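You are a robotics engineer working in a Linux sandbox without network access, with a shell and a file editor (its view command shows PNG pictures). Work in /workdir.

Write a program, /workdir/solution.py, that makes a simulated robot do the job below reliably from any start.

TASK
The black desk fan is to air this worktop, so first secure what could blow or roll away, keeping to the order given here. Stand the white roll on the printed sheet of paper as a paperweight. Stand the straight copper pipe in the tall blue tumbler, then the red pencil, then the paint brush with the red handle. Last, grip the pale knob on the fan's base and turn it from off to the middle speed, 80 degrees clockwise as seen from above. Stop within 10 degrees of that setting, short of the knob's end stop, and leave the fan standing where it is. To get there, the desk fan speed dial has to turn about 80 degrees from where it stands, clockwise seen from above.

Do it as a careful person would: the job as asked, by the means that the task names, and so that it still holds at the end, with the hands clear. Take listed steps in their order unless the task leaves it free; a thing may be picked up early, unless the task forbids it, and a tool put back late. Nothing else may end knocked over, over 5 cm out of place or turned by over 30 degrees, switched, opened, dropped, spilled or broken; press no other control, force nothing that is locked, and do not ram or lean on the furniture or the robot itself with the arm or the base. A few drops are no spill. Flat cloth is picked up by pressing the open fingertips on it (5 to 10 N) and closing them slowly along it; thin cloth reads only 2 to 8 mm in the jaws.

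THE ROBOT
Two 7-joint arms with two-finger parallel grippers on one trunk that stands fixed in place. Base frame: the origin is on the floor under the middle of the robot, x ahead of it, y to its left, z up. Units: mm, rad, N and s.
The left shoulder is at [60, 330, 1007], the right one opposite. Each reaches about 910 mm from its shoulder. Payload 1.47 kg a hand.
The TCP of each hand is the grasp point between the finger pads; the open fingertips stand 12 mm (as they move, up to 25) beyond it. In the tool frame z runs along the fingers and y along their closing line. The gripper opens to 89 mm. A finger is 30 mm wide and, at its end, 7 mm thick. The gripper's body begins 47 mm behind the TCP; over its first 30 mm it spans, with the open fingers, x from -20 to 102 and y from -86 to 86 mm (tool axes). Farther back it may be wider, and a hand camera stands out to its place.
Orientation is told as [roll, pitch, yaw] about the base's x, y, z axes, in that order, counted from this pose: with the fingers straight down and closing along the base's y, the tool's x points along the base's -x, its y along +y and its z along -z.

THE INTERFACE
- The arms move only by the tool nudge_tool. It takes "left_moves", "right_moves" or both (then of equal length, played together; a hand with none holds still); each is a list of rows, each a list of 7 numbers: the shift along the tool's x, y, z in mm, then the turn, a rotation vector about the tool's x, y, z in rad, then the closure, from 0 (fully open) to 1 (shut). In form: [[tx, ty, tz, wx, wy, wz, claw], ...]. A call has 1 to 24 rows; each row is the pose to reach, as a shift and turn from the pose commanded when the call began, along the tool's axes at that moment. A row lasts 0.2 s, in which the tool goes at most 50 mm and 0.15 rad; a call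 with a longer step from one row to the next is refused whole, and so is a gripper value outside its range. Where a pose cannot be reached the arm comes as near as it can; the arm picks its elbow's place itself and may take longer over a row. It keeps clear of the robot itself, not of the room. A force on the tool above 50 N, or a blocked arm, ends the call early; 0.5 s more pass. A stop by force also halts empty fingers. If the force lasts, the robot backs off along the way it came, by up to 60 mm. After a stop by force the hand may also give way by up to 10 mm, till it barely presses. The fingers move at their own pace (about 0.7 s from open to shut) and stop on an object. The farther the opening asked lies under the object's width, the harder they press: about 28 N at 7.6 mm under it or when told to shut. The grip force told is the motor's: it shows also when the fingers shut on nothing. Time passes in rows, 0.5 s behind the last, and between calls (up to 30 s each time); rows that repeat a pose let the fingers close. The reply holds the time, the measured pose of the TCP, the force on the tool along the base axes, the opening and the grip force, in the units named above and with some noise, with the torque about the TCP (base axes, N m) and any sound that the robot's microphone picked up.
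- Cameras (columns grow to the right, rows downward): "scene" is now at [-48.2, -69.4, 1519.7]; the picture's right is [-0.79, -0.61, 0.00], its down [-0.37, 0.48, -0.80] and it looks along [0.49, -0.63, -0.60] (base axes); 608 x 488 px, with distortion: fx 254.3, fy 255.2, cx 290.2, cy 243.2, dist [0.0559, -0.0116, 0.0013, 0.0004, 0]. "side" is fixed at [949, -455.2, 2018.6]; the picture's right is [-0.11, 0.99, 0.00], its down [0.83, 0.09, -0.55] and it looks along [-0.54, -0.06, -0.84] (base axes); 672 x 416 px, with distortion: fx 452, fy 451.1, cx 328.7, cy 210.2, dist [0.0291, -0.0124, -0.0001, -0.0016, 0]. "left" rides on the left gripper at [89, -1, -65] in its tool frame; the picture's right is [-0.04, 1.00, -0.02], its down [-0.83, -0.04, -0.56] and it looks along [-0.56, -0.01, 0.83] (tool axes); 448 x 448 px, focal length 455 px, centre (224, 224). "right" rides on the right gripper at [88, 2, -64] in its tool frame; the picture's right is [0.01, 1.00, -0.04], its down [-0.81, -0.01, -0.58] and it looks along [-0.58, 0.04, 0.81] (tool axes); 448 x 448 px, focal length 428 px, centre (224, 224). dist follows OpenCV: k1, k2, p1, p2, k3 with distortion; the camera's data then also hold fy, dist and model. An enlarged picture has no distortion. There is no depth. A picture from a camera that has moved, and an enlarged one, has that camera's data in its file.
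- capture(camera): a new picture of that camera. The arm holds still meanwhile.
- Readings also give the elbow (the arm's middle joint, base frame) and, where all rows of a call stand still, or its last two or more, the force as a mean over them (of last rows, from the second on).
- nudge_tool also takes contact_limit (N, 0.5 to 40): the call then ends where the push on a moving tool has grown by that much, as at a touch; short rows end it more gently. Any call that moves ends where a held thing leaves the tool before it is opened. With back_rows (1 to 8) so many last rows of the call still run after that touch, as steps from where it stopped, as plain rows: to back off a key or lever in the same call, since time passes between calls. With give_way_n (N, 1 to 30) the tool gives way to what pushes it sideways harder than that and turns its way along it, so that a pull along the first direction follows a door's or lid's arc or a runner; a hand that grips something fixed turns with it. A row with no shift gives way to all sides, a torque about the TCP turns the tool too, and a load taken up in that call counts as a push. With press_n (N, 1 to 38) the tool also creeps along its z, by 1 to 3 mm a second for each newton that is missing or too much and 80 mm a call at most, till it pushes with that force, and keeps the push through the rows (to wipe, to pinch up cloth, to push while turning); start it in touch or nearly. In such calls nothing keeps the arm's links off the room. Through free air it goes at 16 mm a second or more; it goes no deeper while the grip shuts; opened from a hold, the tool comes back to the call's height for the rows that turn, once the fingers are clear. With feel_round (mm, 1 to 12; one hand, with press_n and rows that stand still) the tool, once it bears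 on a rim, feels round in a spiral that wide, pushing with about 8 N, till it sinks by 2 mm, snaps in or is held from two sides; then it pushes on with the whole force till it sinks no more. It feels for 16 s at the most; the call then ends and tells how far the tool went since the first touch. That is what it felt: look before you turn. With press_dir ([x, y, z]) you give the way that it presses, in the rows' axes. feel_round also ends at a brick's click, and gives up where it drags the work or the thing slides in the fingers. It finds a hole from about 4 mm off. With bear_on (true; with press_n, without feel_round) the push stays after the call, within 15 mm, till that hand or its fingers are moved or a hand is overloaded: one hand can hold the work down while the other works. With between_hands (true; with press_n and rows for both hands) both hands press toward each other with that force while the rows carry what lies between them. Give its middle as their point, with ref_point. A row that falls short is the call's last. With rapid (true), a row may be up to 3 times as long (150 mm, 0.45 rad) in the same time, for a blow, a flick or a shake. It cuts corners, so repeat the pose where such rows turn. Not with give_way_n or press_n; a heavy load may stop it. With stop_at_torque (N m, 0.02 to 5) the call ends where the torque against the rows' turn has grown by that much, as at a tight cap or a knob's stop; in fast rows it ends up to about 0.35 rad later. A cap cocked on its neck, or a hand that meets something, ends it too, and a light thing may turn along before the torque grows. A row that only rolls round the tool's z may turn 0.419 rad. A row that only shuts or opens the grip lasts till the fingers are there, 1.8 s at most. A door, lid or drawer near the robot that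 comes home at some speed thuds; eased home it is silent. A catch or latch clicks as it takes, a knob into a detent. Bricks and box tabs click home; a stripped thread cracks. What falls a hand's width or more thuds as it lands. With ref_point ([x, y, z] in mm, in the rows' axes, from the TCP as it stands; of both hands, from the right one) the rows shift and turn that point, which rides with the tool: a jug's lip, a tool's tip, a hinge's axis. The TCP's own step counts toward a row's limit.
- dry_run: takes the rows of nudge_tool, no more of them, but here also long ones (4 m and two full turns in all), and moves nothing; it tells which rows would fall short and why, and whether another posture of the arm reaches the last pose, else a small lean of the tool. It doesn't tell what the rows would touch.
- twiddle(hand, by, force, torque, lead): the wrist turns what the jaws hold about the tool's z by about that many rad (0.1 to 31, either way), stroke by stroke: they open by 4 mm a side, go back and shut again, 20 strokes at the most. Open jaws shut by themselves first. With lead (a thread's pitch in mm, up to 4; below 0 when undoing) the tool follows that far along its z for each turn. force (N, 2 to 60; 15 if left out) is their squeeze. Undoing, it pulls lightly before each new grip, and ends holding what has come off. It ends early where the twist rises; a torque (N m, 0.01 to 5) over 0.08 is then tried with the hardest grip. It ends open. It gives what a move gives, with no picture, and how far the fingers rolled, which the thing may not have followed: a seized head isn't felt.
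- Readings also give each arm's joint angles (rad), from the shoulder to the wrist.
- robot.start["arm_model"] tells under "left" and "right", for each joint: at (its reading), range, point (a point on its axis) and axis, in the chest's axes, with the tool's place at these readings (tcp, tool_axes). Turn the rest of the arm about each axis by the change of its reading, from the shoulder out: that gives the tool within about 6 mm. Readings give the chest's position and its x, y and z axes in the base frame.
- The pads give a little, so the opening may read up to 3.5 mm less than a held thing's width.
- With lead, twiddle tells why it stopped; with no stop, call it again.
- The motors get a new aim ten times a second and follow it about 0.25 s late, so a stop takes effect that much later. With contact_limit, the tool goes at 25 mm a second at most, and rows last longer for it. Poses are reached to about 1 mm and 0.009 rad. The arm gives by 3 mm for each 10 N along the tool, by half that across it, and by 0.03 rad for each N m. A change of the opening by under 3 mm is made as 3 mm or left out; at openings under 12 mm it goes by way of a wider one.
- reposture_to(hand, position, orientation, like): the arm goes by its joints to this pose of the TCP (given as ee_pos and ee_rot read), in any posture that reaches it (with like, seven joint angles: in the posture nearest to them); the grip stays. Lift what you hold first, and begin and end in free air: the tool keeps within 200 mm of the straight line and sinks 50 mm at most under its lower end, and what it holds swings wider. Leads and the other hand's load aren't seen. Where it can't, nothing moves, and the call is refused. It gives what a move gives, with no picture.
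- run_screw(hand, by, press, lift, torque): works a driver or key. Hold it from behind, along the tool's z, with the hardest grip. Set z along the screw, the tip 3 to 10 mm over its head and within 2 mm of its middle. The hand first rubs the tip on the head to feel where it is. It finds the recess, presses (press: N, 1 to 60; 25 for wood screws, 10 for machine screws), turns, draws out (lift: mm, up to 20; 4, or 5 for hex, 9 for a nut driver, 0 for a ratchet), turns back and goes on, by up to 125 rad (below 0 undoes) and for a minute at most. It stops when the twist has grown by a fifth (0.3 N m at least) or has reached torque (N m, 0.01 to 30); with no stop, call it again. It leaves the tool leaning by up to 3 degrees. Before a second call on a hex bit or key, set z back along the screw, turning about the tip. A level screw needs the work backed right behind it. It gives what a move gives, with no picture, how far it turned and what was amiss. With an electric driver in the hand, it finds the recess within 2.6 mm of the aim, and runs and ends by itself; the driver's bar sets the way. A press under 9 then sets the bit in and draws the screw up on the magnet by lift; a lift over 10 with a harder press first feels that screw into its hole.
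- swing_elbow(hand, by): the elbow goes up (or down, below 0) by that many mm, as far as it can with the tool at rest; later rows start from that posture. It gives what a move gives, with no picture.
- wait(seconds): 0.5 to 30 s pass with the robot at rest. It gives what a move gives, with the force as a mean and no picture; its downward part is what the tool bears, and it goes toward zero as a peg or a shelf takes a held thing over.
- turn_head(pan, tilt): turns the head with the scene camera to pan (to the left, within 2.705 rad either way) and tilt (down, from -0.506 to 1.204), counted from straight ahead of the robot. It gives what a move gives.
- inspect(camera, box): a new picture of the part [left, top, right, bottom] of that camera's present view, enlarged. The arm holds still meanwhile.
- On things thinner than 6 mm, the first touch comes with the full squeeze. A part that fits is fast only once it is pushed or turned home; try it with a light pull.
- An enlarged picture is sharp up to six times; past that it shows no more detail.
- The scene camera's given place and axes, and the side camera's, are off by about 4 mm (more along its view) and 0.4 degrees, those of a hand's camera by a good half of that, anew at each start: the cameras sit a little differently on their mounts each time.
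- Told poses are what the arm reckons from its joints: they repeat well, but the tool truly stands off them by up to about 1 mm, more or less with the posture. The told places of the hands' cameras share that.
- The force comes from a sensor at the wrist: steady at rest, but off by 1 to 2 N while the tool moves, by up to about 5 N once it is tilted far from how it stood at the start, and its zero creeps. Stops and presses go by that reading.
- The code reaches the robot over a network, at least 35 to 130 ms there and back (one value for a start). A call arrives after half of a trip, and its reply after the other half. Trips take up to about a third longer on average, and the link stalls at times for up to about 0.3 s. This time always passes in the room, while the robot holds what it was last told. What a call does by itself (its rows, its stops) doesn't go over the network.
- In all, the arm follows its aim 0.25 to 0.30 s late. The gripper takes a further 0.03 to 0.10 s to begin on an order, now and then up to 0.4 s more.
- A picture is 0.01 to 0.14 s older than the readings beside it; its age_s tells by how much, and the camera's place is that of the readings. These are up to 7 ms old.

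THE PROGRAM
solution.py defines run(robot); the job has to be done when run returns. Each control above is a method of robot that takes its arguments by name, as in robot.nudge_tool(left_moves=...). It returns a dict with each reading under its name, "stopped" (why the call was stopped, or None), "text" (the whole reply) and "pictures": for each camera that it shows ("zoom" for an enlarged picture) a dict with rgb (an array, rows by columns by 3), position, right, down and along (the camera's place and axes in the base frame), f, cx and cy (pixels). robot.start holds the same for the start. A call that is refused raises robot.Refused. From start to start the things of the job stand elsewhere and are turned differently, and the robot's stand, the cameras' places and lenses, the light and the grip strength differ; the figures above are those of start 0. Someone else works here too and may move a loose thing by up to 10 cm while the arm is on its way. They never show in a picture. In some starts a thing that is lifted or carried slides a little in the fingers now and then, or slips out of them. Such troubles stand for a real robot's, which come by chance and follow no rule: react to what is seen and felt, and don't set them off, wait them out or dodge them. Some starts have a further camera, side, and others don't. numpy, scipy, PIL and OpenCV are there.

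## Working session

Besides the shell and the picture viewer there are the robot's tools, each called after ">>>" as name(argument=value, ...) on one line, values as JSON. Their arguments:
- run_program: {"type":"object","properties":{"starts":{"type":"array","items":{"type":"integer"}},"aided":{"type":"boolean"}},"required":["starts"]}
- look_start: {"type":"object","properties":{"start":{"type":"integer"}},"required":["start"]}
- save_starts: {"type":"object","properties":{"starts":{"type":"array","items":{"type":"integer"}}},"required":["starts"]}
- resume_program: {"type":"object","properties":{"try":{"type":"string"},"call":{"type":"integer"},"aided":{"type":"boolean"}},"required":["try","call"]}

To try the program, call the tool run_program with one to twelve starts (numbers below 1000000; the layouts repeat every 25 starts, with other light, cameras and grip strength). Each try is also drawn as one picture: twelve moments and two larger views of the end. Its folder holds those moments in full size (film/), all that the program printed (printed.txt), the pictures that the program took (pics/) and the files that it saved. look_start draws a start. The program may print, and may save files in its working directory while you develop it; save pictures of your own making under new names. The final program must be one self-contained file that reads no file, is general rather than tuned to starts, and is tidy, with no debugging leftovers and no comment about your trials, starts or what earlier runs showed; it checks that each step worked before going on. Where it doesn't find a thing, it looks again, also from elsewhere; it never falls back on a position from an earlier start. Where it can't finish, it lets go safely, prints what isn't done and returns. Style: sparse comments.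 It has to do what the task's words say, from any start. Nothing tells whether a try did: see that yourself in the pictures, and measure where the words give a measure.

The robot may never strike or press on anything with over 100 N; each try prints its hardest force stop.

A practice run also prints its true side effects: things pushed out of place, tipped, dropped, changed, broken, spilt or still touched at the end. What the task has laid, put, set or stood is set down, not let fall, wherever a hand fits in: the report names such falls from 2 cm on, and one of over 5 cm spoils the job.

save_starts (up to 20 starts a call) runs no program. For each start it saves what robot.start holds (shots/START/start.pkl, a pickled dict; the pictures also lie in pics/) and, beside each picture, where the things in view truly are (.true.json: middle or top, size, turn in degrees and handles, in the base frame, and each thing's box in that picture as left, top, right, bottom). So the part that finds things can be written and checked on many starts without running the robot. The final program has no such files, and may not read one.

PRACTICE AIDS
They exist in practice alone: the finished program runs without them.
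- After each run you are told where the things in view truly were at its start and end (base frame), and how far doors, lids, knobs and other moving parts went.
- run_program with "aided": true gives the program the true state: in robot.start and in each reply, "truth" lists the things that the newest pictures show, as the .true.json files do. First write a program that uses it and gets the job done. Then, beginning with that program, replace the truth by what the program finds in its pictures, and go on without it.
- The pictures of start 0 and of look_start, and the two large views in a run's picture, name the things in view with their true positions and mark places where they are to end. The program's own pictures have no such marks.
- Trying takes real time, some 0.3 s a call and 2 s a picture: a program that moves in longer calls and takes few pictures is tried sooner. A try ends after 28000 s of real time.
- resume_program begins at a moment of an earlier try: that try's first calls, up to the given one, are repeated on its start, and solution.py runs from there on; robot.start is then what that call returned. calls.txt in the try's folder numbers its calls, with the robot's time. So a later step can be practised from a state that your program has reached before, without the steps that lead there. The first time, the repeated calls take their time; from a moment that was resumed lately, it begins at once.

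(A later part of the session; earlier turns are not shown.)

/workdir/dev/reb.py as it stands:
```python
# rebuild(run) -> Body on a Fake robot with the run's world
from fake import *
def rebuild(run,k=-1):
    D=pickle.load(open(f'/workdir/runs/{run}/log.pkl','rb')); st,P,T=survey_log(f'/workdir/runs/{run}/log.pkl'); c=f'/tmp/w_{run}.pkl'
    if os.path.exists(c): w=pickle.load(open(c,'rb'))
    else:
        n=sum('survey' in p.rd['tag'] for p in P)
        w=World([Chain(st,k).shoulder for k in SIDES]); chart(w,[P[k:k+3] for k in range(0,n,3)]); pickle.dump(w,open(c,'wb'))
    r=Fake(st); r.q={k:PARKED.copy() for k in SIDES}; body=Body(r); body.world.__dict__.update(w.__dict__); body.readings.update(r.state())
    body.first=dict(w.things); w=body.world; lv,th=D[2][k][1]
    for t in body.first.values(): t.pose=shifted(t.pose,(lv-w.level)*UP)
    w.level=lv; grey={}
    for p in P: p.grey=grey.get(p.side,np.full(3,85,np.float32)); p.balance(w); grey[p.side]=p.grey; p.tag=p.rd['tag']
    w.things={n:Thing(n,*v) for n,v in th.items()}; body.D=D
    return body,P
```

>>> run_program(starts=[300,301,302,303,304,305,306,307,308,309,310,313])

```text
start 300: the program ran to its end; ended at 329 s after 169 calls; force stops 0; side effects: none; picture: runs/017_start300/film.png
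truly, at the start (base frame, mm): masking film roll middle [611.0, -704.0, 925.0], turned 55.0 degrees; delivery note middle [476.0, -1012.0, 877.0], its own corners [[488.0, -888.0, 876.0], [363.0, -959.0, 876.0], [464.0, -1137.0, 877.0], [590.0, -1065.0, 876.0]], 100% lying open; copper pipe offcut middle [508.0, -554.0, 883.0], turned 60.0 degrees; tall tumbler middle [284.0, -940.0, 964.0], turned -14.0 degrees; carpenters pencil middle [385.0, -666.0, 880.0], turned 172.0 degrees; paint brush middle [629.0, -831.0, 884.0], turned -39.0 degrees; desk fan speed dial middle [102.0, -1070.0, 922.0], turned to 0.0 degrees (shut 0.0, open 120.0)
truly, at the end (base frame, mm): masking film roll middle [477.0, -1013.0, 925.0], turned -6.0 degrees; delivery note middle [476.0, -1013.0, 877.0], its own corners [[487.0, -888.0, 876.0], [362.0, -961.0, 876.0], [466.0, -1138.0, 877.0], [590.0, -1065.0, 876.0]], 100% lying open; copper pipe offcut middle [276.0, -952.0, 939.0], turned -27.0 degrees; tall tumbler middle [284.0, -940.0, 964.0], turned -14.0 degrees; carpenters pencil middle [296.0, -957.0, 940.0], turned 27.0 degrees; paint brush middle [288.0, -936.0, 987.0], turned -144.0 degrees; desk fan speed dial middle [102.0, -1069.0, 922.0], turned to 79.9 degrees (shut 0.0, open 120.0)
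truly, parts that move: desk fan speed dial turns from 0 (shut) to 120 (open) degrees: 0 at the start, 0 to 79.9 on the way, 79.9 at the end; desk fan vanes turns from 0 (shut) to 180 (open) degrees: 0 at the start, 0 to 73599.1 on the way, 73599.1 at the end; shallow glass cupboard door turns from 0 (shut) to 100 (open) degrees: 0 at the start, 0 to 0 on the way, 0 at the end; outer curved door turns from 0 (shut) to 80 (open) degrees: 0 at the start, 0 to 0 on the way, 0 at the end

start 301: the program ran to its end; ended at 472 s after 223 calls; force stops 0; side effects: none; picture: runs/017_start301/film.png
truly, at the start (base frame, mm): masking film roll middle [593.0, 777.0, 983.0], turned 106.0 degrees; delivery note middle [783.0, 496.0, 934.0], its own corners [[652.0, 522.0, 933.0], [715.0, 382.0, 933.0], [914.0, 471.0, 934.0], [851.0, 611.0, 933.0]], 100% lying open; copper pipe offcut middle [311.0, 577.0, 941.0], turned -156.0 degrees; tall tumbler middle [563.0, 253.0, 1027.0], turned -137.0 degrees; carpenters pencil middle [450.0, 435.0, 937.0], turned 83.0 degrees; paint brush middle [609.0, 646.0, 942.0], turned -136.0 degrees; desk fan speed dial middle [811.0, 71.0, 982.0], turned to 0.0 degrees (shut 0.0, open 120.0)
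truly, at the end (base frame, mm): masking film roll middle [785.0, 499.0, 983.0], turned 46.0 degrees; delivery note middle [783.0, 496.0, 933.0], its own corners [[652.0, 522.0, 933.0], [715.0, 382.0, 933.0], [914.0, 470.0, 934.0], [852.0, 611.0, 933.0]], 100% lying open; copper pipe offcut middle [544.0, 229.0, 1000.0], turned 100.0 degrees; tall tumbler middle [538.0, 247.0, 1027.0], turned -128.0 degrees; carpenters pencil middle [526.0, 252.0, 997.0], turned 70.0 degrees; paint brush middle [539.0, 247.0, 1051.0], turned -163.0 degrees; desk fan speed dial middle [810.0, 71.0, 982.0], turned to 80.6 degrees (shut 0.0, open 120.0)
truly, parts that move: desk fan speed dial turns from 0 (shut) to 120 (open) degrees: 0 at the start, 0 to 80.6 on the way, 80.6 at the end; desk fan vanes turns from 0 (shut) to 180 (open) degrees: 0 at the start, 0 to 93922.7 on the way, 93922.7 at the end; shallow glass cupboard door turns from 0 (shut) to 100 (open) degrees: 0 at the start, 0 to 0 on the way, 0 at the end

start 302: the program ran to its end; ended at 716 s after 327 calls; force stops 0; side effects: none; picture: runs/017_start302/film.png
truly, at the start (base frame, mm): masking film roll middle [738.0, 388.0, 946.0], turned -173.0 degrees; delivery note middle [789.0, 23.0, 898.0], its own corners [[712.0, 126.0, 898.0], [666.0, -14.0, 898.0], [865.0, -80.0, 898.0], [912.0, 61.0, 898.0]], 100% lying open; copper pipe offcut middle [568.0, 148.0, 905.0], turned -66.0 degrees; tall tumbler middle [496.0, 310.0, 988.0], turned 142.0 degrees; carpenters pencil middle [697.0, 145.0, 901.0], turned -7.0 degrees; paint brush middle [797.0, 299.0, 906.0], turned -9.0 degrees; desk fan speed dial middle [545.0, -267.0, 945.0], turned to 0.0 degrees (shut 0.0, open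 120.0); desk fan vanes middle [574.0, -270.0, 1163.0], turned to 0.0 degrees (shut 0.0, open 180.0); desk fan middle [615.0, -274.0, 1097.0], turned -96.0 degrees
truly, at the end (base frame, mm): masking film roll middle [793.0, 23.0, 946.0], turned 126.0 degrees; delivery note middle [789.0, 24.0, 898.0], its own corners [[713.0, 127.0, 898.0], [666.0, -14.0, 898.0], [865.0, -80.0, 898.0], [912.0, 61.0, 898.0]], 100% lying open; copper pipe offcut middle [493.0, 333.0, 962.0], turned 104.0 degrees; tall tumbler middle [496.0, 310.0, 988.0], turned 143.0 degrees; carpenters pencil middle [485.0, 306.0, 959.0], turned -74.0 degrees; paint brush middle [498.0, 305.0, 1012.0], turned -138.0 degrees; desk fan speed dial middle [545.0, -267.0, 945.0], turned to 80.7 degrees (shut 0.0, open 120.0)
truly, parts that move: desk fan speed dial turns from 0 (shut) to 120 (open) degrees: 0 at the start, 0 to 80.7 on the way, 80.7 at the end; desk fan vanes turns from 0 (shut) to 180 (open) degrees: 0 at the start, 0 to 85454.9 on the way, 85454.9 at the end; shallow glass cupboard door turns from 0 (shut) to 100 (open) degrees: 0 at the start, 0 to 0 on the way, 0 at the end

start 303: the program ran to its end; ended at 395 s after 202 calls; force stops 0; side effects: none; picture: runs/017_start303/film.png
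truly, at the start (base frame, mm): masking film roll middle [827.0, 254.0, 907.0], turned 51.0 degrees; delivery note middle [808.0, -92.0, 860.0], its own corners [[734.0, 6.0, 860.0], [690.0, -129.0, 860.0], [883.0, -191.0, 860.0], [926.0, -55.0, 860.0]], 100% lying open; copper pipe offcut middle [570.0, 186.0, 867.0], turned 5.0 degrees; tall tumbler middle [537.0, 96.0, 946.0], turned -163.0 degrees; carpenters pencil middle [488.0, -63.0, 863.0], turned 150.0 degrees; paint brush middle [780.0, 118.0, 868.0], turned -178.0 degrees; desk fan speed dial middle [567.0, -385.0, 905.0], turned to 0.0 degrees (shut 0.0, open 120.0); drink shaker lid middle [677.0, 337.0, 1048.0], turned 147.0 degrees; desk fan vanes middle [594.0, -381.0, 1115.0], turned to 0.0 degrees (shut 0.0, open 180.0)
truly, at the end (base frame, mm): masking film roll middle [807.0, -92.0, 907.0], turned -10.0 degrees; delivery note middle [808.0, -92.0, 860.0], its own corners [[734.0, 6.0, 860.0], [691.0, -129.0, 860.0], [883.0, -191.0, 860.0], [926.0, -56.0, 860.0]], 100% lying open; copper pipe offcut middle [533.0, 68.0, 922.0], turned -110.0 degrees; tall tumbler middle [531.0, 79.0, 946.0], turned -151.0 degrees; carpenters pencil middle [515.0, 70.0, 923.0], turned -86.0 degrees; paint brush middle [530.0, 79.0, 968.0], turned -75.0 degrees; desk fan speed dial middle [568.0, -386.0, 905.0], turned to 80.4 degrees (shut 0.0, open 120.0)
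truly, parts that move: desk fan speed dial turns from 0 (shut) to 120 (open) degrees: 0 at the start, 0 to 80.4 on the way, 80.4 at the end; desk fan vanes turns from 0 (shut) to 180 (open) degrees: 0 at the start, 0 to 111360 on the way, 111360 at the end; shallow glass cupboard door turns from 0 (shut) to 100 (open) degrees: 0 at the start, 0 to 0 on the way, 0 at the end; outer curved door turns from 0 (shut) to 80 (open) degrees: 0 at the start, 0 to 0 on the way, 0 at the end

start 304: the program ran to its end; ended at 322 s after 177 calls; force stops 0; side effects: none; picture: runs/017_start304/film.png
truly, at the start (base frame, mm): masking film roll middle [871.0, -252.0, 882.0], turned 5.0 degrees; delivery note middle [875.0, -578.0, 838.0], its own corners [[818.0, -473.0, 838.0], [756.0, -596.0, 838.0], [931.0, -684.0, 838.0], [993.0, -560.0, 838.0]], 100% lying open; copper pipe offcut middle [652.0, -345.0, 844.0], turned -63.0 degrees; tall tumbler middle [674.0, -633.0, 921.0], turned 89.0 degrees; carpenters pencil middle [601.0, -456.0, 841.0], turned -109.0 degrees; paint brush middle [890.0, -358.0, 845.0], turned 171.0 degrees; desk fan speed dial middle [602.0, -852.0, 882.0], turned to 0.0 degrees (shut 0.0, open 120.0)
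truly, at the end (base frame, mm): masking film roll middle [875.0, -577.0, 882.0], turned -85.0 degrees; delivery note middle [874.0, -578.0, 838.0], its own corners [[817.0, -473.0, 838.0], [756.0, -596.0, 838.0], [930.0, -683.0, 838.0], [992.0, -560.0, 838.0]], 100% lying open; copper pipe offcut middle [673.0, -623.0, 896.0], turned -5.0 degrees; tall tumbler middle [674.0, -633.0, 921.0], turned 89.0 degrees; carpenters pencil middle [687.0, -624.0, 896.0], turned -51.0 degrees; paint brush middle [676.0, -630.0, 943.0], turned 106.0 degrees; desk fan speed dial middle [602.0, -851.0, 882.0], turned to 80.0 degrees (shut 0.0, open 120.0)
truly, parts that move: desk fan speed dial turns from 0 (shut) to 120 (open) degrees: 0 at the start, 0 to 80 on the way, 80 at the end; desk fan vanes turns from 0 (shut) to 180 (open) degrees: 0 at the start, 0 to 73053.3 on the way, 73053.3 at the end; shallow glass cupboard door turns from 0 (shut) to 100 (open) degrees: 0 at the start, 0 to 0 on the way, 0 at the end; outer curved door turns from 0 (shut) to 80 (open) degrees: 15.3 at the start, 15.3 to 15.3 on the way, 15.3 at the end; shallow china cupboard door turns from 0 (shut) to 100 (open) degrees: 18.8 at the start, 18.8 to 18.8 on the way, 18.8 at the end

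start 305: the program ran to its end; ended at 382 s after 197 calls; force stops 0; side effects: none; picture: runs/017_start305/film.png
truly, at the start (base frame, mm): masking film roll middle [710.0, 886.0, 922.0], turned 78.0 degrees; delivery note middle [766.0, 554.0, 875.0], its own corners [[687.0, 649.0, 875.0], [650.0, 511.0, 875.0], [845.0, 459.0, 875.0], [882.0, 597.0, 875.0]], 100% lying open; copper pipe offcut middle [535.0, 650.0, 882.0], turned -68.0 degrees; tall tumbler middle [543.0, 512.0, 962.0], turned -176.0 degrees; carpenters pencil middle [442.0, 690.0, 878.0], turned 129.0 degrees; paint brush middle [728.0, 763.0, 883.0], turned -175.0 degrees; desk fan speed dial middle [563.0, 217.0, 921.0], turned to 0.0 degrees (shut 0.0, open 120.0); desk fan vanes middle [585.0, 234.0, 1130.0], turned to 0.0 degrees (shut 0.0, open 180.0)
truly, at the end (base frame, mm): masking film roll middle [766.0, 554.0, 922.0], turned -12.0 degrees; delivery note middle [766.0, 554.0, 875.0], its own corners [[687.0, 649.0, 875.0], [650.0, 511.0, 875.0], [845.0, 459.0, 875.0], [882.0, 597.0, 875.0]], 100% lying open; copper pipe offcut middle [551.0, 497.0, 937.0], turned -66.0 degrees; tall tumbler middle [543.0, 512.0, 962.0], turned -176.0 degrees; carpenters pencil middle [552.0, 528.0, 940.0], turned 62.0 degrees; paint brush middle [534.0, 514.0, 985.0], turned 26.0 degrees; desk fan speed dial middle [563.0, 217.0, 921.0], turned to 79.9 degrees (shut 0.0, open 120.0)
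truly, parts that move: desk fan speed dial turns from 0 (shut) to 120 (open) degrees: 0 at the start, 0 to 79.9 on the way, 79.9 at the end; desk fan vanes turns from 0 (shut) to 180 (open) degrees: 0 at the start, 0 to 49738.4 on the way, 49738.4 at the end; shallow china cupboard door turns from 0 (shut) to 100 (open) degrees: 0 at the start, 0 to 0 on the way, 0 at the end; shallow glass cupboard door turns from 0 (shut) to 100 (open) degrees: 19.2 at the start, 19.2 to 19.2 on the way, 19.2 at the end

start 306: the program ran to its end; ended at 523 s after 271 calls; force stops 0; side effects: none; picture: runs/017_start306/film.png
truly, at the start (base frame, mm): masking film roll middle [692.0, -634.0, 970.0], turned -61.0 degrees; delivery note middle [447.0, -887.0, 922.0], its own corners [[481.0, -759.0, 922.0], [338.0, -813.0, 922.0], [413.0, -1015.0, 922.0], [556.0, -962.0, 922.0]], 100% lying open; copper pipe offcut middle [397.0, -577.0, 929.0], turned -53.0 degrees; tall tumbler middle [260.0, -686.0, 1015.0], turned 4.0 degrees; carpenters pencil middle [428.0, -453.0, 926.0], turned 7.0 degrees; paint brush middle [604.0, -694.0, 931.0], turned -43.0 degrees; desk fan speed dial middle [96.0, -872.0, 971.0], turned to 0.0 degrees (shut 0.0, open 120.0); desk fan vanes middle [94.0, -902.0, 1195.0], turned to 0.0 degrees (shut 0.0, open 180.0); desk fan middle [92.0, -944.0, 1127.0], turned 177.0 degrees
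truly, at the end (base frame, mm): masking film roll middle [446.0, -888.0, 971.0], turned 143.0 degrees; delivery note middle [447.0, -887.0, 922.0], its own corners [[481.0, -759.0, 922.0], [338.0, -813.0, 922.0], [413.0, -1015.0, 922.0], [556.0, -962.0, 922.0]], 100% lying open; copper pipe offcut middle [281.0, -696.0, 988.0], turned 136.0 degrees; tall tumbler middle [260.0, -686.0, 1015.0], turned 4.0 degrees; carpenters pencil middle [270.0, -690.0, 986.0], turned -100.0 degrees; paint brush middle [527.0, -699.0, 931.0], turned 170.0 degrees; desk fan speed dial middle [96.0, -872.0, 971.0], turned to 0.0 degrees (shut 0.0, open 120.0)
truly, parts that move: desk fan speed dial turns from 0 (shut) to 120 (open) degrees: 0 at the start, 0 to 0 on the way, 0 at the end; desk fan vanes turns from 0 (shut) to 180 (open) degrees: 0 at the start, 0 to 0 on the way, 0 at the end
Stopped because the tumbler is no longer where it was seen. Not done: stand the brush in the tumbler, turn the knob to the middle speed.

start 307: the program ran to its end; ended at 617 s after 301 calls; force stops 0; side effects: none; picture: runs/017_start307/film.png
truly, at the start (base frame, mm): masking film roll middle [338.0, 817.0, 1025.0], turned -165.0 degrees; delivery note middle [594.0, 597.0, 976.0], its own corners [[456.0, 610.0, 975.0], [535.0, 471.0, 975.0], [732.0, 583.0, 976.0], [653.0, 722.0, 975.0]], 100% lying open; copper pipe offcut middle [103.0, 581.0, 983.0], turned 145.0 degrees; tall tumbler middle [230.0, 441.0, 1072.0], turned -116.0 degrees; carpenters pencil middle [401.0, 395.0, 979.0], turned 46.0 degrees; paint brush middle [402.0, 741.0, 984.0], turned -135.0 degrees; desk fan speed dial middle [668.0, 153.0, 1026.0], turned to 0.0 degrees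 (shut 0.0, open 120.0); drink shaker lid middle [46.0, 804.0, 1187.0], turned -156.0 degrees; drink shaker middle [46.0, 804.0, 1065.0], turned -156.0 degrees
truly, at the end (base frame, mm): masking film roll middle [594.0, 600.0, 1025.0], turned 136.0 degrees; delivery note middle [594.0, 597.0, 976.0], its own corners [[456.0, 610.0, 975.0], [535.0, 471.0, 975.0], [732.0, 583.0, 976.0], [653.0, 722.0, 975.0]], 100% lying open; copper pipe offcut middle [210.0, 446.0, 1044.0], turned 57.0 degrees; tall tumbler middle [230.0, 441.0, 1072.0], turned -116.0 degrees; carpenters pencil middle [236.0, 466.0, 1047.0], turned -107.0 degrees; paint brush middle [476.0, 384.0, 984.0], turned 109.0 degrees; desk fan speed dial middle [668.0, 153.0, 1026.0], turned to 0.0 degrees (shut 0.0, open 120.0)
truly, parts that move: desk fan speed dial turns from 0 (shut) to 120 (open) degrees: 0 at the start, 0 to 0 on the way, 0 at the end; desk fan vanes turns from 0 (shut) to 180 (open) degrees: 0 at the start, 0 to 0 on the way, 0 at the end; shallow glass cupboard door turns from 0 (shut) to 100 (open) degrees: 0 at the start, 0 to 0 on the way, 0 at the end
Stopped because the tumbler is no longer where it was seen. Not done: stand the brush in the tumbler, turn the knob to the middle speed.

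start 308: the program ran to its end; ended at 229 s after 74 calls; force stops 0; side effects: tape roll tipped; tape roll was dropped, not set down; tape roll lies mostly off the cloth; masking film roll was let fall 10 cm into its place; picture: runs/017_start308/film.png
truly, at the start (base frame, mm): masking film roll middle [768.0, 848.0, 944.0], turned -151.0 degrees; delivery note middle [778.0, 519.0, 897.0], its own corners [[697.0, 619.0, 897.0], [657.0, 476.0, 897.0], [859.0, 419.0, 897.0], [899.0, 561.0, 897.0]], 100% lying open; copper pipe offcut middle [674.0, 634.0, 904.0], turned 11.0 degrees; tall tumbler middle [540.0, 832.0, 987.0], turned -95.0 degrees; carpenters pencil middle [477.0, 877.0, 900.0], turned 87.0 degrees; paint brush middle [740.0, 739.0, 905.0], turned -176.0 degrees; desk fan speed dial middle [539.0, 193.0, 944.0], turned to 0.0 degrees (shut 0.0, open 120.0); desk fan vanes middle [565.0, 204.0, 1162.0], turned to 0.0 degrees (shut 0.0, open 180.0); desk fan middle [604.0, 220.0, 1096.0], turned -68.0 degrees
truly, at the end (base frame, mm): masking film roll middle [671.0, 874.0, 932.0], turned -116.0 degrees; delivery note middle [778.0, 519.0, 897.0], its own corners [[697.0, 619.0, 897.0], [657.0, 476.0, 897.0], [859.0, 419.0, 897.0], [899.0, 561.0, 897.0]], 100% lying open; copper pipe offcut middle [674.0, 634.0, 904.0], turned 11.0 degrees; tall tumbler middle [540.0, 832.0, 987.0], turned -95.0 degrees; carpenters pencil middle [477.0, 877.0, 900.0], turned 87.0 degrees; paint brush middle [740.0, 739.0, 905.0], turned -176.0 degrees; desk fan speed dial middle [539.0, 193.0, 944.0], turned to 0.0 degrees (shut 0.0, open 120.0)
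truly, parts that move: desk fan speed dial turns from 0 (shut) to 120 (open) degrees: 0 at the start, 0 to 0 on the way, 0 at the end; desk fan vanes turns from 0 (shut) to 180 (open) degrees: 0 at the start, 0 to 0 on the way, 0 at the end; shallow glass cupboard door turns from 0 (shut) to 100 (open) degrees: 19.7 at the start, 19.7 to 19.7 on the way, 19.7 at the end
Stopped because no arm can take the roll to its place. Not done: stand the roll on the sheet, stand the pipe in the tumbler, stand the pencil in the tumbler, stand the brush in the tumbler, turn the knob to the middle speed.

start 309: the program ran to its end; ended at 449 s after 228 calls; force stops 0; side effects: none; picture: runs/017_start309/film.png
truly, at the start (base frame, mm): masking film roll middle [677.0, 875.0, 889.0], turned -172.0 degrees; delivery note middle [743.0, 532.0, 845.0], its own corners [[667.0, 624.0, 845.0], [631.0, 492.0, 845.0], [819.0, 440.0, 845.0], [855.0, 573.0, 845.0]], 100% lying open; copper pipe offcut middle [531.0, 691.0, 851.0], turned -166.0 degrees; tall tumbler middle [432.0, 645.0, 928.0], turned -8.0 degrees; carpenters pencil middle [490.0, 776.0, 848.0], turned 166.0 degrees; paint brush middle [698.0, 751.0, 852.0], turned 149.0 degrees; desk fan speed dial middle [527.0, 199.0, 889.0], turned to 0.0 degrees (shut 0.0, open 120.0); desk fan vanes middle [548.0, 215.0, 1091.0], turned to 0.0 degrees (shut 0.0, open 180.0); desk fan middle [579.0, 238.0, 1030.0], turned -52.0 degrees
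truly, at the end (base frame, mm): masking film roll middle [742.0, 534.0, 889.0], turned 68.0 degrees; delivery note middle [743.0, 532.0, 845.0], its own corners [[667.0, 624.0, 845.0], [631.0, 492.0, 845.0], [819.0, 440.0, 845.0], [855.0, 573.0, 845.0]], 100% lying open; copper pipe offcut middle [429.0, 644.0, 901.0], turned -104.0 degrees; tall tumbler middle [431.0, 643.0, 928.0], turned -11.0 degrees; carpenters pencil middle [423.0, 627.0, 904.0], turned -35.0 degrees; paint brush middle [434.0, 640.0, 950.0], turned 162.0 degrees; desk fan speed dial middle [528.0, 197.0, 889.0], turned to 81.3 degrees (shut 0.0, open 120.0)
truly, parts that move: desk fan speed dial turns from 0 (shut) to 120 (open) degrees: 0 at the start, 0 to 81.3 on the way, 81.3 at the end; desk fan vanes turns from 0 (shut) to 180 (open) degrees: 0 at the start, 0 to 122696 on the way, 122696 at the end; shallow china cupboard door turns from 0 (shut) to 100 (open) degrees: 0 at the start, 0 to 0 on the way, 0 at the end; shallow glass cupboard door turns from 0 (shut) to 100 (open) degrees: 0 at the start, 0 to 0 on the way, 0 at the end; outer curved door turns from 0 (shut) to 80 (open) degrees: 15.6 at the start, 15.6 to 15.6 on the way, 15.6 at the end

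start 310: the program ran to its end; ended at 333 s after 173 calls; force stops 0; side effects: none; picture: runs/017_start310/film.png
truly, at the start (base frame, mm): masking film roll middle [507.0, 798.0, 992.0], turned -46.0 degrees; delivery note middle [713.0, 507.0, 944.0], its own corners [[582.0, 541.0, 943.0], [637.0, 395.0, 943.0], [844.0, 473.0, 944.0], [789.0, 619.0, 943.0]], 100% lying open; copper pipe offcut middle [285.0, 579.0, 951.0], turned 61.0 degrees; tall tumbler middle [440.0, 396.0, 1038.0], turned 162.0 degrees; carpenters pencil middle [284.0, 446.0, 947.0], turned 141.0 degrees; paint brush middle [546.0, 669.0, 952.0], turned -139.0 degrees; desk fan speed dial middle [701.0, 107.0, 993.0], turned to 0.0 degrees (shut 0.0, open 120.0)
truly, at the end (base frame, mm): masking film roll middle [713.0, 506.0, 992.0], turned -106.0 degrees; delivery note middle [713.0, 506.0, 944.0], its own corners [[582.0, 540.0, 943.0], [637.0, 394.0, 943.0], [844.0, 473.0, 944.0], [789.0, 619.0, 944.0]], 100% lying open; copper pipe offcut middle [438.0, 411.0, 1010.0], turned 5.0 degrees; tall tumbler middle [440.0, 397.0, 1038.0], turned 162.0 degrees; carpenters pencil middle [445.0, 427.0, 1014.0], turned -4.0 degrees; paint brush middle [434.0, 392.0, 1063.0], turned -39.0 degrees; desk fan speed dial middle [702.0, 107.0, 993.0], turned to 81.9 degrees (shut 0.0, open 120.0)
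truly, parts that move: desk fan speed dial turns from 0 (shut) to 120 (open) degrees: 0 at the start, 0 to 82 on the way, 81.9 at the end; desk fan vanes turns from 0 (shut) to 180 (open) degrees: 0 at the start, 0 to 92452.9 on the way, 92452.9 at the end

start 313: the program ran to its end; ended at 605 s after 311 calls; force stops 0; side effects: none; picture: runs/017_start313/film.png
truly, at the start (base frame, mm): masking film roll middle [753.0, -810.0, 906.0], turned 93.0 degrees; delivery note middle [388.0, -833.0, 858.0], its own corners [[491.0, -769.0, 858.0], [362.0, -714.0, 858.0], [285.0, -897.0, 858.0], [413.0, -951.0, 858.0]], 100% lying open; copper pipe offcut middle [703.0, -666.0, 865.0], turned 88.0 degrees; tall tumbler middle [427.0, -665.0, 943.0], turned 36.0 degrees; carpenters pencil middle [617.0, -628.0, 861.0], turned -55.0 degrees; paint brush middle [639.0, -900.0, 866.0], turned -99.0 degrees; desk fan speed dial middle [77.0, -578.0, 903.0], turned to 0.0 degrees (shut 0.0, open 120.0); desk fan vanes middle [86.0, -603.0, 1108.0], turned to 0.0 degrees (shut 0.0, open 180.0)
truly, at the end (base frame, mm): masking film roll middle [387.0, -832.0, 906.0], turned 49.0 degrees; delivery note middle [388.0, -833.0, 858.0], its own corners [[491.0, -769.0, 858.0], [362.0, -714.0, 858.0], [284.0, -897.0, 858.0], [413.0, -951.0, 858.0]], 100% lying open; copper pipe offcut middle [419.0, -679.0, 918.0], turned -164.0 degrees; tall tumbler middle [427.0, -665.0, 943.0], turned 36.0 degrees; carpenters pencil middle [438.0, -646.0, 921.0], turned -109.0 degrees; paint brush middle [429.0, -664.0, 966.0], turned -120.0 degrees; desk fan speed dial middle [77.0, -578.0, 903.0], turned to 80.1 degrees (shut 0.0, open 120.0)
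truly, parts that move: desk fan speed dial turns from 0 (shut) to 120 (open) degrees: 0 at the start, 0 to 87.5 on the way, 80.1 at the end; desk fan vanes turns from 0 (shut) to 180 (open) degrees: 0 at the start, 0 to 108455 on the way, 108455 at the end; shallow china cupboard door turns from 0 (shut) to 100 (open) degrees: 0 at the start, 0 to 0 on the way, 0 at the end; outer curved door turns from 0 (shut) to 80 (open) degrees: 0 at the start, 0 to 0 on the way, 0 at the end; shallow glass cupboard door turns from 0 (shut) to 100 (open) degrees: 18.1 at the start, 18.1 to 18.1 on the way, 18.1 at the end
```

```bash
cd /workdir
cat > dev/tr.sh <<'E'
#!/bin/bash
cd /workdir/runs; for d in $1*; do echo "## $d pics $(grep -c PIC $d/log.txt) wide $(grep -c ' wide ' $d/log.txt) relay $(grep -c RELAY $d/log.txt) differ $(grep '== differ' $d/log.txt | cut -d' ' -f3 | tr '\n' ' ') tshare $(grep '== share tumbler' $d/log.txt | cut -d' ' -f4 | tr '\n' ' ')"; grep -n 'TROUBLE\|Error' $d/log.txt | cut -c1-150; done
E
chmod +x dev/tr.sh; dev/tr.sh 017
```

```text
## 017_start300 pics 37 wide 0 relay 0 differ 1.15 0.51 0.76  tshare 0.95 0.84 0.67 
## 017_start301 pics 41 wide 0 relay 0 differ 1.03 0.74 0.9  tshare 0.97 1.0 0.57 
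185:TROUBLE Trouble the brush does not go down into the tumbler
## 017_start302 pics 56 wide 0 relay 0 differ 1.09 0.5 0.83  tshare 0.89 0.79 1.0 
133:TROUBLE Trouble the arm was stopped: stopped (left hand): the held thing left the tool; the commanded pose is now the measured one
158:TROUBLE Trouble the arm was stopped: stopped (left hand): the held thing left the tool; the commanded pose is now the measured one
216:TROUBLE Trouble the arm was stopped: stopped (left hand): the held thing left the tool; the commanded pose is now the measured one
256:TROUBLE Trouble the brush does not go down into the tumbler
303:TROUBLE Trouble the brush does not go down into the tumbler
336:TROUBLE Trouble the arm was stopped: stopped (left hand): the held thing left the tool; the commanded pose is now the measured one
## 017_start303 pics 41 wide 0 relay 0 differ 0.93 0.72 0.61  tshare 0.62 1.0 0.93 
132:TROUBLE Trouble the jaws did not close on the pencil as they should
## 017_start304 pics 40 wide 0 relay 0 differ 1.12 0.5 0.92  tshare 0.96 1.0 1.0 
160:TROUBLE Trouble the jaws did not close on the brush as they should
## 017_start305 pics 46 wide 2 relay 0 differ 1.24 0.55 0.72  tshare 0.87 1.0 0.89 
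179:TROUBLE Trouble the jaws did not close on the brush as they should
## 017_start306 pics 51 wide 0 relay 0 differ 1.16 0.63  tshare 0.96 1.0 0.0 0.0 0.0 0.0 0.0 
166:TROUBLE Trouble the tumbler is no longer where it was seen
207:TROUBLE Trouble the tumbler is no longer where it was seen
239:TROUBLE Trouble the brush slipped out of the fingers
271:TROUBLE Trouble the tumbler is no longer where it was seen
310:TROUBLE Trouble the tumbler is no longer where it was seen
348:TROUBLE Trouble the tumbler is no longer where it was seen
## 017_start307 pics 54 wide 0 relay 0 differ 0.99 0.55  tshare 0.96 1.0 0.1 0.12 0.0 0.0 0.18 
125:TROUBLE Trouble the pencil slipped out of the fingers
183:TROUBLE Trouble the arm was stopped: stopped (left hand): the held thing left the tool; the commanded pose is now the measured one
213:TROUBLE Trouble the tumbler is no longer where it was seen
258:TROUBLE Trouble the tumbler is no longer where it was seen
300:TROUBLE Trouble the tumbler is no longer where it was seen
343:TROUBLE Trouble the tumbler is no longer where it was seen
387:TROUBLE Trouble the tumbler is no longer where it was seen
## 017_start308 pics 26 wide 0 relay 0 differ  tshare 
62:TROUBLE Trouble the arm was stopped: stopped (left hand): the held thing left the tool; the commanded pose is now the measured one
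73:TROUBLE Trouble no arm can take the roll to its place
82:TROUBLE Trouble no arm can take the roll to its place
91:TROUBLE Trouble no arm can take the roll to its place
100:TROUBLE Trouble no arm can take the roll to its place
109:TROUBLE Trouble no arm can take the roll to its place
## 017_start309 pics 47 wide 0 relay 0 differ 1.14 0.5 0.69  tshare 0.47 1.0 0.59 
139:TROUBLE Trouble the arm was stopped: stopped (left hand): the held thing left the tool; the commanded pose is now the measured one
200:TROUBLE Trouble the arm was stopped: stopped (left hand): the held thing left the tool; the commanded pose is now the measured one
## 017_start310 pics 38 wide 0 relay 0 differ 1.2 0.5 0.57  tshare 0.8 1.0 1.0 
## 017_start313 pics 58 wide 1 relay 2 differ 0.92 0.47 0.72  tshare 1.0 1.0 0.61 
57:TROUBLE Trouble the roll is no longer where it was seen
168:TROUBLE Trouble the pencil slipped out of the fingers
192:TROUBLE Trouble the pencil slipped out of the fingers
220:TROUBLE Trouble the arm was stopped: stopped (right hand): the arm was blocked (forearm on something outside); the commanded pose is now the measu
```

```bash
cd /workdir && cat > dev/lg.sh <<'E'
#!/bin/bash
# lg.sh run from to : compact log lines
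sed -n "$2,$3p" /workdir/runs/$1/log.txt | sed -E 's/ M \[[^]]*\]//; s/stopped in //; s/\((left|right) hand\)//; s/the force on the tool/force/; s/ +/ /g; s/\[ /[/g; s/look_inside>|take>|find>|ridge_bearing>//g; s/(>swing)+/>sw/' | cut -c1-${4:-135}
E
chmod +x dev/lg.sh; dev/lg.sh 017_start301 148 186; echo; dev/lg.sh 017_start301 203 216; grep -h 'PIC.*insert' runs/017_start306/log.txt runs/017_start307/log.txt | tr '\n' ' '
```

```text
 113 t206.4 repos l face>sw [519. 645.5 1165.7] F [-0.4 0.3 0.3] g 88.8 
 PIC 29 left brush find el75 [0.4]
== find ['brush'] [610.7 647.4 933.2] yaw 44 [231.5 52.7 17. ] cpu1
== plan_pick [] left tilt 0 d along -69 skew 0.0 open 79 cost 1.6 cpu4
 115 t212.9 nudge l grasp>jaws [519.2 644.6 1165.8] F [0. 0.2 0. ] g 78.9 
 116 t215.2 repos l grasp>sw [561.5 598.8 1069.9] F [0.2 0. -0.5] g 78.9 
 PIC 30 left grasp
== share brush 1.0
 118 t216.5 nudge l grasp>move [560.1 598.8 996.6] F [-0.3 0.2 0.3] g 78.9 
 119 t218.9 nudge l grasp>lower>feel [560.7 598.8 952.8] F [-0.2 -0.3 -0.2] g 78.9 
 120 t221.2 nudge l grasp>lower>feel [561.5 599.1 948.8] F [-0.3 0. 0.8] g 79.1 STOP row 8 : force changed by as much as was asked; the
 121 t222.0 nudge l grasp>move [560.7 598.5 955.7] F [-0.1 0.1 -0.1] g 78.9 
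 122 t223.6 nudge l grasp>jaws [560.8 598.5 955.9] F [0. 0. 0.2] g 52.9 
 123 t224.8 nudge l grasp>leaving_by [560.4 599.5 995.4] F [-0.2 -0.1 -0.7] g 52.9 
== grasp [] cpu0
 124 t227.8 repos l insert>sw [513.8 274.2 1370.7] F [0.2 0.5 -0.9] g 52.9 
 125 t229.1 repos l insert>sw [561.1 266.1 1339. ] F [0. 0.4 -1.1] g 52.9 
 126 t234.5 nudge l insert>feel [554.3 270.6 1222.5] F [0.3 0.6 -1. ] g 52.9 
 127 t237.5 nudge l insert>feel [555.4 270.1 1173.1] F [0. 0.3 -1.2] g 52.9 STOP row 12 : force changed by as much as was asked; the 
 128 t240.9 nudge l insert>leaving_by [560.3 266.1 1339.3] F [0. 0.5 -1.1] g 51.5 
 129 t246.3 nudge l insert>feel [553.9 264.8 1221.9] F [-0.1 0.5 -0.9] g 51.5 
 130 t249.0 nudge l insert>feel [553.3 264.8 1181.5] F [0.3 0.8 1.1] g 51.5 STOP row 10 : force changed by as much as was asked; the 
 131 t252.2 nudge l insert>leaving_by [561.9 266.6 1339.3] F [0.2 0.7 -0.9] g 51.5 
 132 t257.6 nudge l insert>feel [564.2 271.7 1221.8] F [-0.3 0.5 -0.7] g 51.5 
 133 t260.3 nudge l insert>feel [565.4 272. 1180.8] F [-0.1 0.5 0.9] g 51.5 STOP row 11 : force changed by as much as was asked; the 
 134 t263.5 nudge l insert>leaving_by [561.3 266.2 1339.1] F [0.2 0.7 -1.2] g 51.5 
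 135 t268.1 nudge l insert>feel [555.3 260.2 1253.1] F [0.1 0.7 0.6] g 51.5 STOP row 20 : force changed by as much as was asked; the 
 136 t270.3 nudge l insert>leaving_by [561.6 266.7 1338.8] F [0.3 0.4 -1. ] g 51.5 
 137 t275.7 nudge l insert>feel [559.2 273. 1222.2] F [0.2 0.6 -0.9] g 51.5 
 138 t278.4 nudge l insert>feel [558.7 272.6 1181.2] F [-0.2 0.4 0.3] g 51.5 STOP row 10 : force changed by as much as was asked; the 
 139 t281.6 nudge l insert>leaving_by [562.1 266.2 1339.4] F [0.1 0.4 -1.1] g 51.5 
 140 t287.0 nudge l insert>feel [565.1 262.3 1227.2] F [-0.4 0.5 -0.7] g 51.5 
 141 t289.1 nudge l insert>feel [566.6 262.4 1202.3] F [-0.2 0.4 -0.8] g 51.5 STOP row 7 : force changed by as much as was asked; the c
 142 t292.1 nudge l insert>leaving_by [562.1 266.3 1339.6] F [0.2 0.5 -1.2] g 51.5 
 143 t297.6 nudge l insert>feel [561.6 259.2 1235.1] F [0.2 0.7 0.4] g 51.5 STOP row 24 : force changed by as much as was asked; the 
 144 t300.0 nudge l insert>leaving_by [560.7 266.3 1339.3] F [0.2 0.6 -1.2] g 51.5 
!! insert [] Trouble the brush does not go down into the tumbler
TROUBLE Trouble the brush does not go down into the tumbler
 145 t301.2 nudge l free_hands>jaws [560.5 266.2 1339.2] F [0.1 0.6 -1.1] g 51.5 

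 157 t327.1 nudge l grasp>jaws [549.5 452.7 1165.1] F [-0.2 0. 0. ] g 78.9 
 158 t331.1 repos l grasp>sw [595.3 475.6 1071.3] F [0. -0.3 0. ] g 78.9 
 PIC 33 left grasp
== share brush 0.9
 160 t332.7 nudge l grasp>move [585.9 493.3 998.5] F [-0.3 -0.2 0.1] g 78.9 
 161 t335.2 nudge l grasp>lower>feel [585.9 492.7 956.5] F [0. -0.2 -0.2] g 78.9 
 162 t337.5 nudge l grasp>lower>feel [586.2 493. 952.2] F [0.4 0.2 0.8] g 78.9 STOP row 8 : force changed by as much as was asked; the 
 163 t338.3 nudge l grasp>move [586.1 492.6 958.3] F [0. -0.2 -0.5] g 78.9 
 164 t339.9 nudge l grasp>jaws [585.8 492.5 959.3] F [-0.1 -0.1 -0.2] g 52.9 
 165 t341.1 nudge l grasp>leaving_by [586.2 492.5 997.9] F [0. -0.1 -0.9] g 52.9 
== grasp [] cpu0
 166 t344.2 repos l insert>sw [544.3 391.2 1288.1] F [0. 0.4 -0.9] g 52.9 
 167 t346.0 repos l insert>sw [577.1 354.8 1358.5] F [-0.2 0.3 -0.9] g 52.9 
 168 t346.9 repos l insert>sw [546.5 262.5 1340.6] F [0.6 0.3 -1.5] g 52.9 
   PIC 21 right  insert    PIC 26 right  insert    PIC 31 right  insert    PIC 35 right  insert    PIC 42 right  insert    PIC 46 right  insert    PIC 50 right  insert    PIC 21 left  insert    PIC 29 left  insert    PIC 37 left  insert    PIC 41 left  insert    PIC 45 left  insert    PIC 49 left  insert    PIC 53 left  insert 
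```

```bash
cd /workdir && dev/lg.sh 017_start303 114 142 | grep -v repos; echo; dev/lg.sh 017_start304 143 170| grep -v repos; echo; dev/lg.sh 017_start305 160 205 | grep -v repos; echo; dev/lg.sh 017_start313 48 70 | grep -v repos
```

```text
 PIC 24 left pencil find el75 [0.1]
== find ['pencil'] [495. -66.1 860.2] yaw 150 [125.1 12.1 7. ] cpu1
== plan_pick [] right tilt 45 u along 48 skew 0.0 open 38 cost 4.0 cpu4
 92 t165.1 nudge r grasp>jaws [253.6 -330.2 1756.5] F [-1.4 -0.4 -0.1] g 38.0 
 PIC 25 right grasp
== share pencil 0.99
 96 t170.8 nudge r grasp>move [448. -38.6 928.1] F [-0.3 0.2 0.3] g 37.7 
 97 t173.0 nudge r grasp>lower>feel [448.1 -38.7 893. ] F [-0.2 0.4 0.3] g 37.7 
 98 t175.2 nudge r grasp>lower>feel [448.3 -38.1 887.8] F [0.1 0.2 0.8] g 37.7 STOP row 8 : force changed by as much as was asked; the 
 99 t176.0 nudge r grasp>move [447. -39.2 889.1] F [-0.1 0.3 0.3] g 37.7 
 100 t177.6 nudge r grasp>jaws [447.1 -39.3 889.2] F [0. 0.3 0.2] g 0.0 
 101 t179.3 nudge r grasp>jaws [447.1 -39.3 889.1] F [-0.1 0.4 0.3] g 38.0 
 102 t180.7 nudge r grasp>leaving_by [447.8 -38.2 929.2] F [-0.3 0.1 0.5] g 38.0 
!! grasp [] Trouble the jaws did not close on the pencil as they should
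TROUBLE Trouble the jaws did not close on the pencil as they should
== free_hands [] cpu0
 103 t182.7 nudge r face>jaws [448. -38.4 928.9] F [-0.1 0.2 0.5] g 88.9 
 PIC 26 right tumbler find el88 [0.2]
 PIC 27 right tumbler calibrate el48 [0.3]
== calibrate [] right [2.5 -5.3] cpu1
== find ['tumbler'] [538.3 96.7 860.2] yaw 0 [70.6 70.6 174.1] cpu2

== find ['tumbler'] [673. -633.6 837.2] yaw 0 [69.2 69.2 170.7] cpu1
 PIC 29 right brush find el75 [0.5]
== find ['brush'] [891.5 -360.4 837.2] yaw -8 [205.1 47.5 17. ] cpu1
== plan_pick [] right tilt 30 d along -62 skew 0.0 open 73 cost 1.6 cpu3
 111 t188.9 nudge r grasp>jaws [809. -318.9 1063.6] F [0.4 -1. 1.1] g 73.6 
 PIC 30 right grasp
== share brush 0.85
 114 t194.0 nudge r grasp>move [826.2 -350.5 904.6] F [0.1 -0.5 0.8] g 73.9 
 115 t196.2 nudge r grasp>lower>feel [825.1 -351.5 864.3] F [0.1 -0.8 0.9] g 73.6 
 116 t198.4 nudge r grasp>lower>feel [825.8 -350.8 860.3] F [-0.1 -0.7 1.5] g 73.9 STOP row 8 : force changed by as much as was asked; 
 117 t199.2 nudge r grasp>move [825.7 -350.6 865.4] F [0.2 -0.7 0.5] g 73.6 
 118 t201.0 nudge r grasp>jaws [825.7 -351. 866. ] F [-0.2 -1.1 1.7] g 0.0 
 119 t202.8 nudge r grasp>jaws [825.4 -351.1 866.1] F [0.2 -0.7 0.7] g 73.9 
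 120 t204.0 nudge r grasp>leaving_by [826. -351.2 904.3] F [-0.1 -1. 0.5] g 73.9 
!! grasp [] Trouble the jaws did not close on the brush as they should
TROUBLE Trouble the jaws did not close on the brush as they should
== free_hands [] cpu0
 121 t205.6 nudge r face>jaws [826. -350.9 904.8] F [0.2 -0.8 0.7] g 88.8 
 PIC 31 right tumbler find el88 [0.4]
== find ['tumbler'] [672.9 -634.2 837.2] yaw 0 [69.2 69.2 170.6] cpu1
 PIC 32 right brush find el75 [0.5]
== find ['brush'] [929.6 -285.9 837.2] yaw -11 [204.3 47.4 17. ] cpu0
== plan_pick [] right tilt 30 u along -61 skew 0.3 open 72 cost 4.7 cpu12
 126 t224.7 nudge r grasp>jaws [822.5 -291.2 1063.5] F [0.8 -0.6 0.5] g 72.9 

 PIC 33 left tumbler find el88 [0.1]
== find ['tumbler'] [541.6 512.2 875.3] yaw 0 [71.9 71.9 177.2] cpu1
 PIC 34 left brush find el75 [0.2]
== find ['brush'] [729.8 763.2 875.3] yaw 5 [213.6 49.6 17. ] cpu1
== plan_pick [] left tilt 30 u along -64 skew 0.0 open 76 cost 1.7 cpu3
 130 t241.1 nudge l grasp>jaws [638.3 747.5 1101.3] F [0.3 0. 0.5] g 75.6 
 PIC 35 left grasp
== share brush 1.0
 133 t244.0 nudge l grasp>move [661. 757.6 943.1] F [0.4 0.1 0.7] g 75.6 
 134 t246.4 nudge l grasp>lower>feel [661.4 755.6 901.3] F [0.4 0.1 0.5] g 75.6 
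 135 t248.7 nudge l grasp>lower>feel [661.2 756.9 898.2] F [0.8 0. 0.8] g 75.6 STOP row 8 : force changed by as much as was asked; the 
 136 t249.7 nudge l grasp>move [661.3 756. 903.6] F [0.4 -0.1 0. ] g 75.6 
 137 t251.6 nudge l grasp>jaws [661.5 756.4 904.1] F [1.1 0.4 1.3] g 0.0 
 138 t253.4 nudge l grasp>jaws [661.7 756.9 903.6] F [0.7 0.1 0. ] g 75.3 
 139 t254.7 nudge l grasp>leaving_by [661.3 756.3 942.3] F [0.5 0. -0.4] g 75.3 
!! grasp [] Trouble the jaws did not close on the brush as they should
TROUBLE Trouble the jaws did not close on the brush as they should
== free_hands [] cpu0
 140 t256.5 nudge l face>jaws [661.3 756.5 942.5] F [0.4 0. 0.1] g 88.8 
 PIC 36 left tumbler find el88 [0.1]
== find ['tumbler'] [541.6 512.9 875.3] yaw 0 [71.9 71.9 177.4] cpu1
 PIC 37 left brush find el75 [0.7]
== find ['brush'] [790.7 785.7 875.3] yaw 4 [210.9 43.1 17. ] cpu1
== plan_pick [] left tilt 30 u along -63 skew 0.0 open 69 cost 1.9 cpu3
 145 t267.7 nudge l grasp>jaws [637. 779. 1101.5] F [0.6 0.2 0.2] g 68.9 
 PIC 38 left grasp
== share brush 1.0
 148 t271.0 nudge l grasp>move [723. 781.2 942.6] F [0.6 0.2 -0.3] g 68.9 
 149 t273.3 nudge l grasp>lower>feel [722.6 780.5 905. ] F [0.7 -0.2 0.4] g 68.9 
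 150 t275.9 nudge l grasp>lower>feel [722.1 781.1 899.6] F [0.2 -0.4 1.4] g 68.9 STOP row 10 : force changed by as much as was asked; t
 151 t277.6 nudge l grasp>move [723. 779.3 904.5] F [0.5 0. 0.4] g 68.9 
 152 t279.1 nudge l grasp>jaws [723. 779.1 904.5] F [0.3 0.2 0. ] g 48.9 
 153 t280.4 nudge l grasp>leaving_by [722. 781.6 942.2] F [0.3 -0.1 -1.1] g 48.9 
== grasp [] cpu0
 157 t292.0 nudge l insert>feel [520.8 524.9 1146.6] F [0.4 0. -0.4] g 48.9 
 158 t295.7 nudge l insert>feel [520.4 525. 1078.5] F [0.5 -0.2 -0.5] g 48.9 

== find ['sheet'] [388.3 -833.4 858.7] yaw 67 [198.7 140. 0.5] cpu1
 PIC 14 right roll find el58 [0.1, 0.8]
== find ['roll'] [753.5 -810.3 858.7] yaw 0 [70.5 70.5 94.9] cpu1
== plan_pick [] right tilt 40 u along 0 skew 0.0 open 89 cost 0.9 cpu2
 PIC 15 right grasp
== share roll 0.01
!! grasp [] Trouble the roll is no longer where it was seen
TROUBLE Trouble the roll is no longer where it was seen
== free_hands [] cpu0
 PIC 16 right sheet find el70 [0.3, 5.5, 5.7]
== find ['sheet'] [387.9 -832.9 858.7] yaw 67 [198.4 139.8 0.5] cpu1
 PIC 17 right roll find el58 [0.1, 0.8, 4.7]
== find ['roll'] [713. -894.5 858.7] yaw 0 [70.4 70.4 95.3] cpu1
== plan_pick [] right tilt 60 u along 0 skew 0.0 open 89 cost 4.2 RELAY cpu4
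 PIC 18 right grasp
== share roll 1.0
 53 t97.9 nudge r grasp>move [712.6 -891.8 971.4] F [-0.4 -1.2 1.2] g 88.5 
 54 t100.9 nudge r grasp>feel [711.7 -892. 931. ] F [-0.5 -1. 1.3] g 88.5 
```

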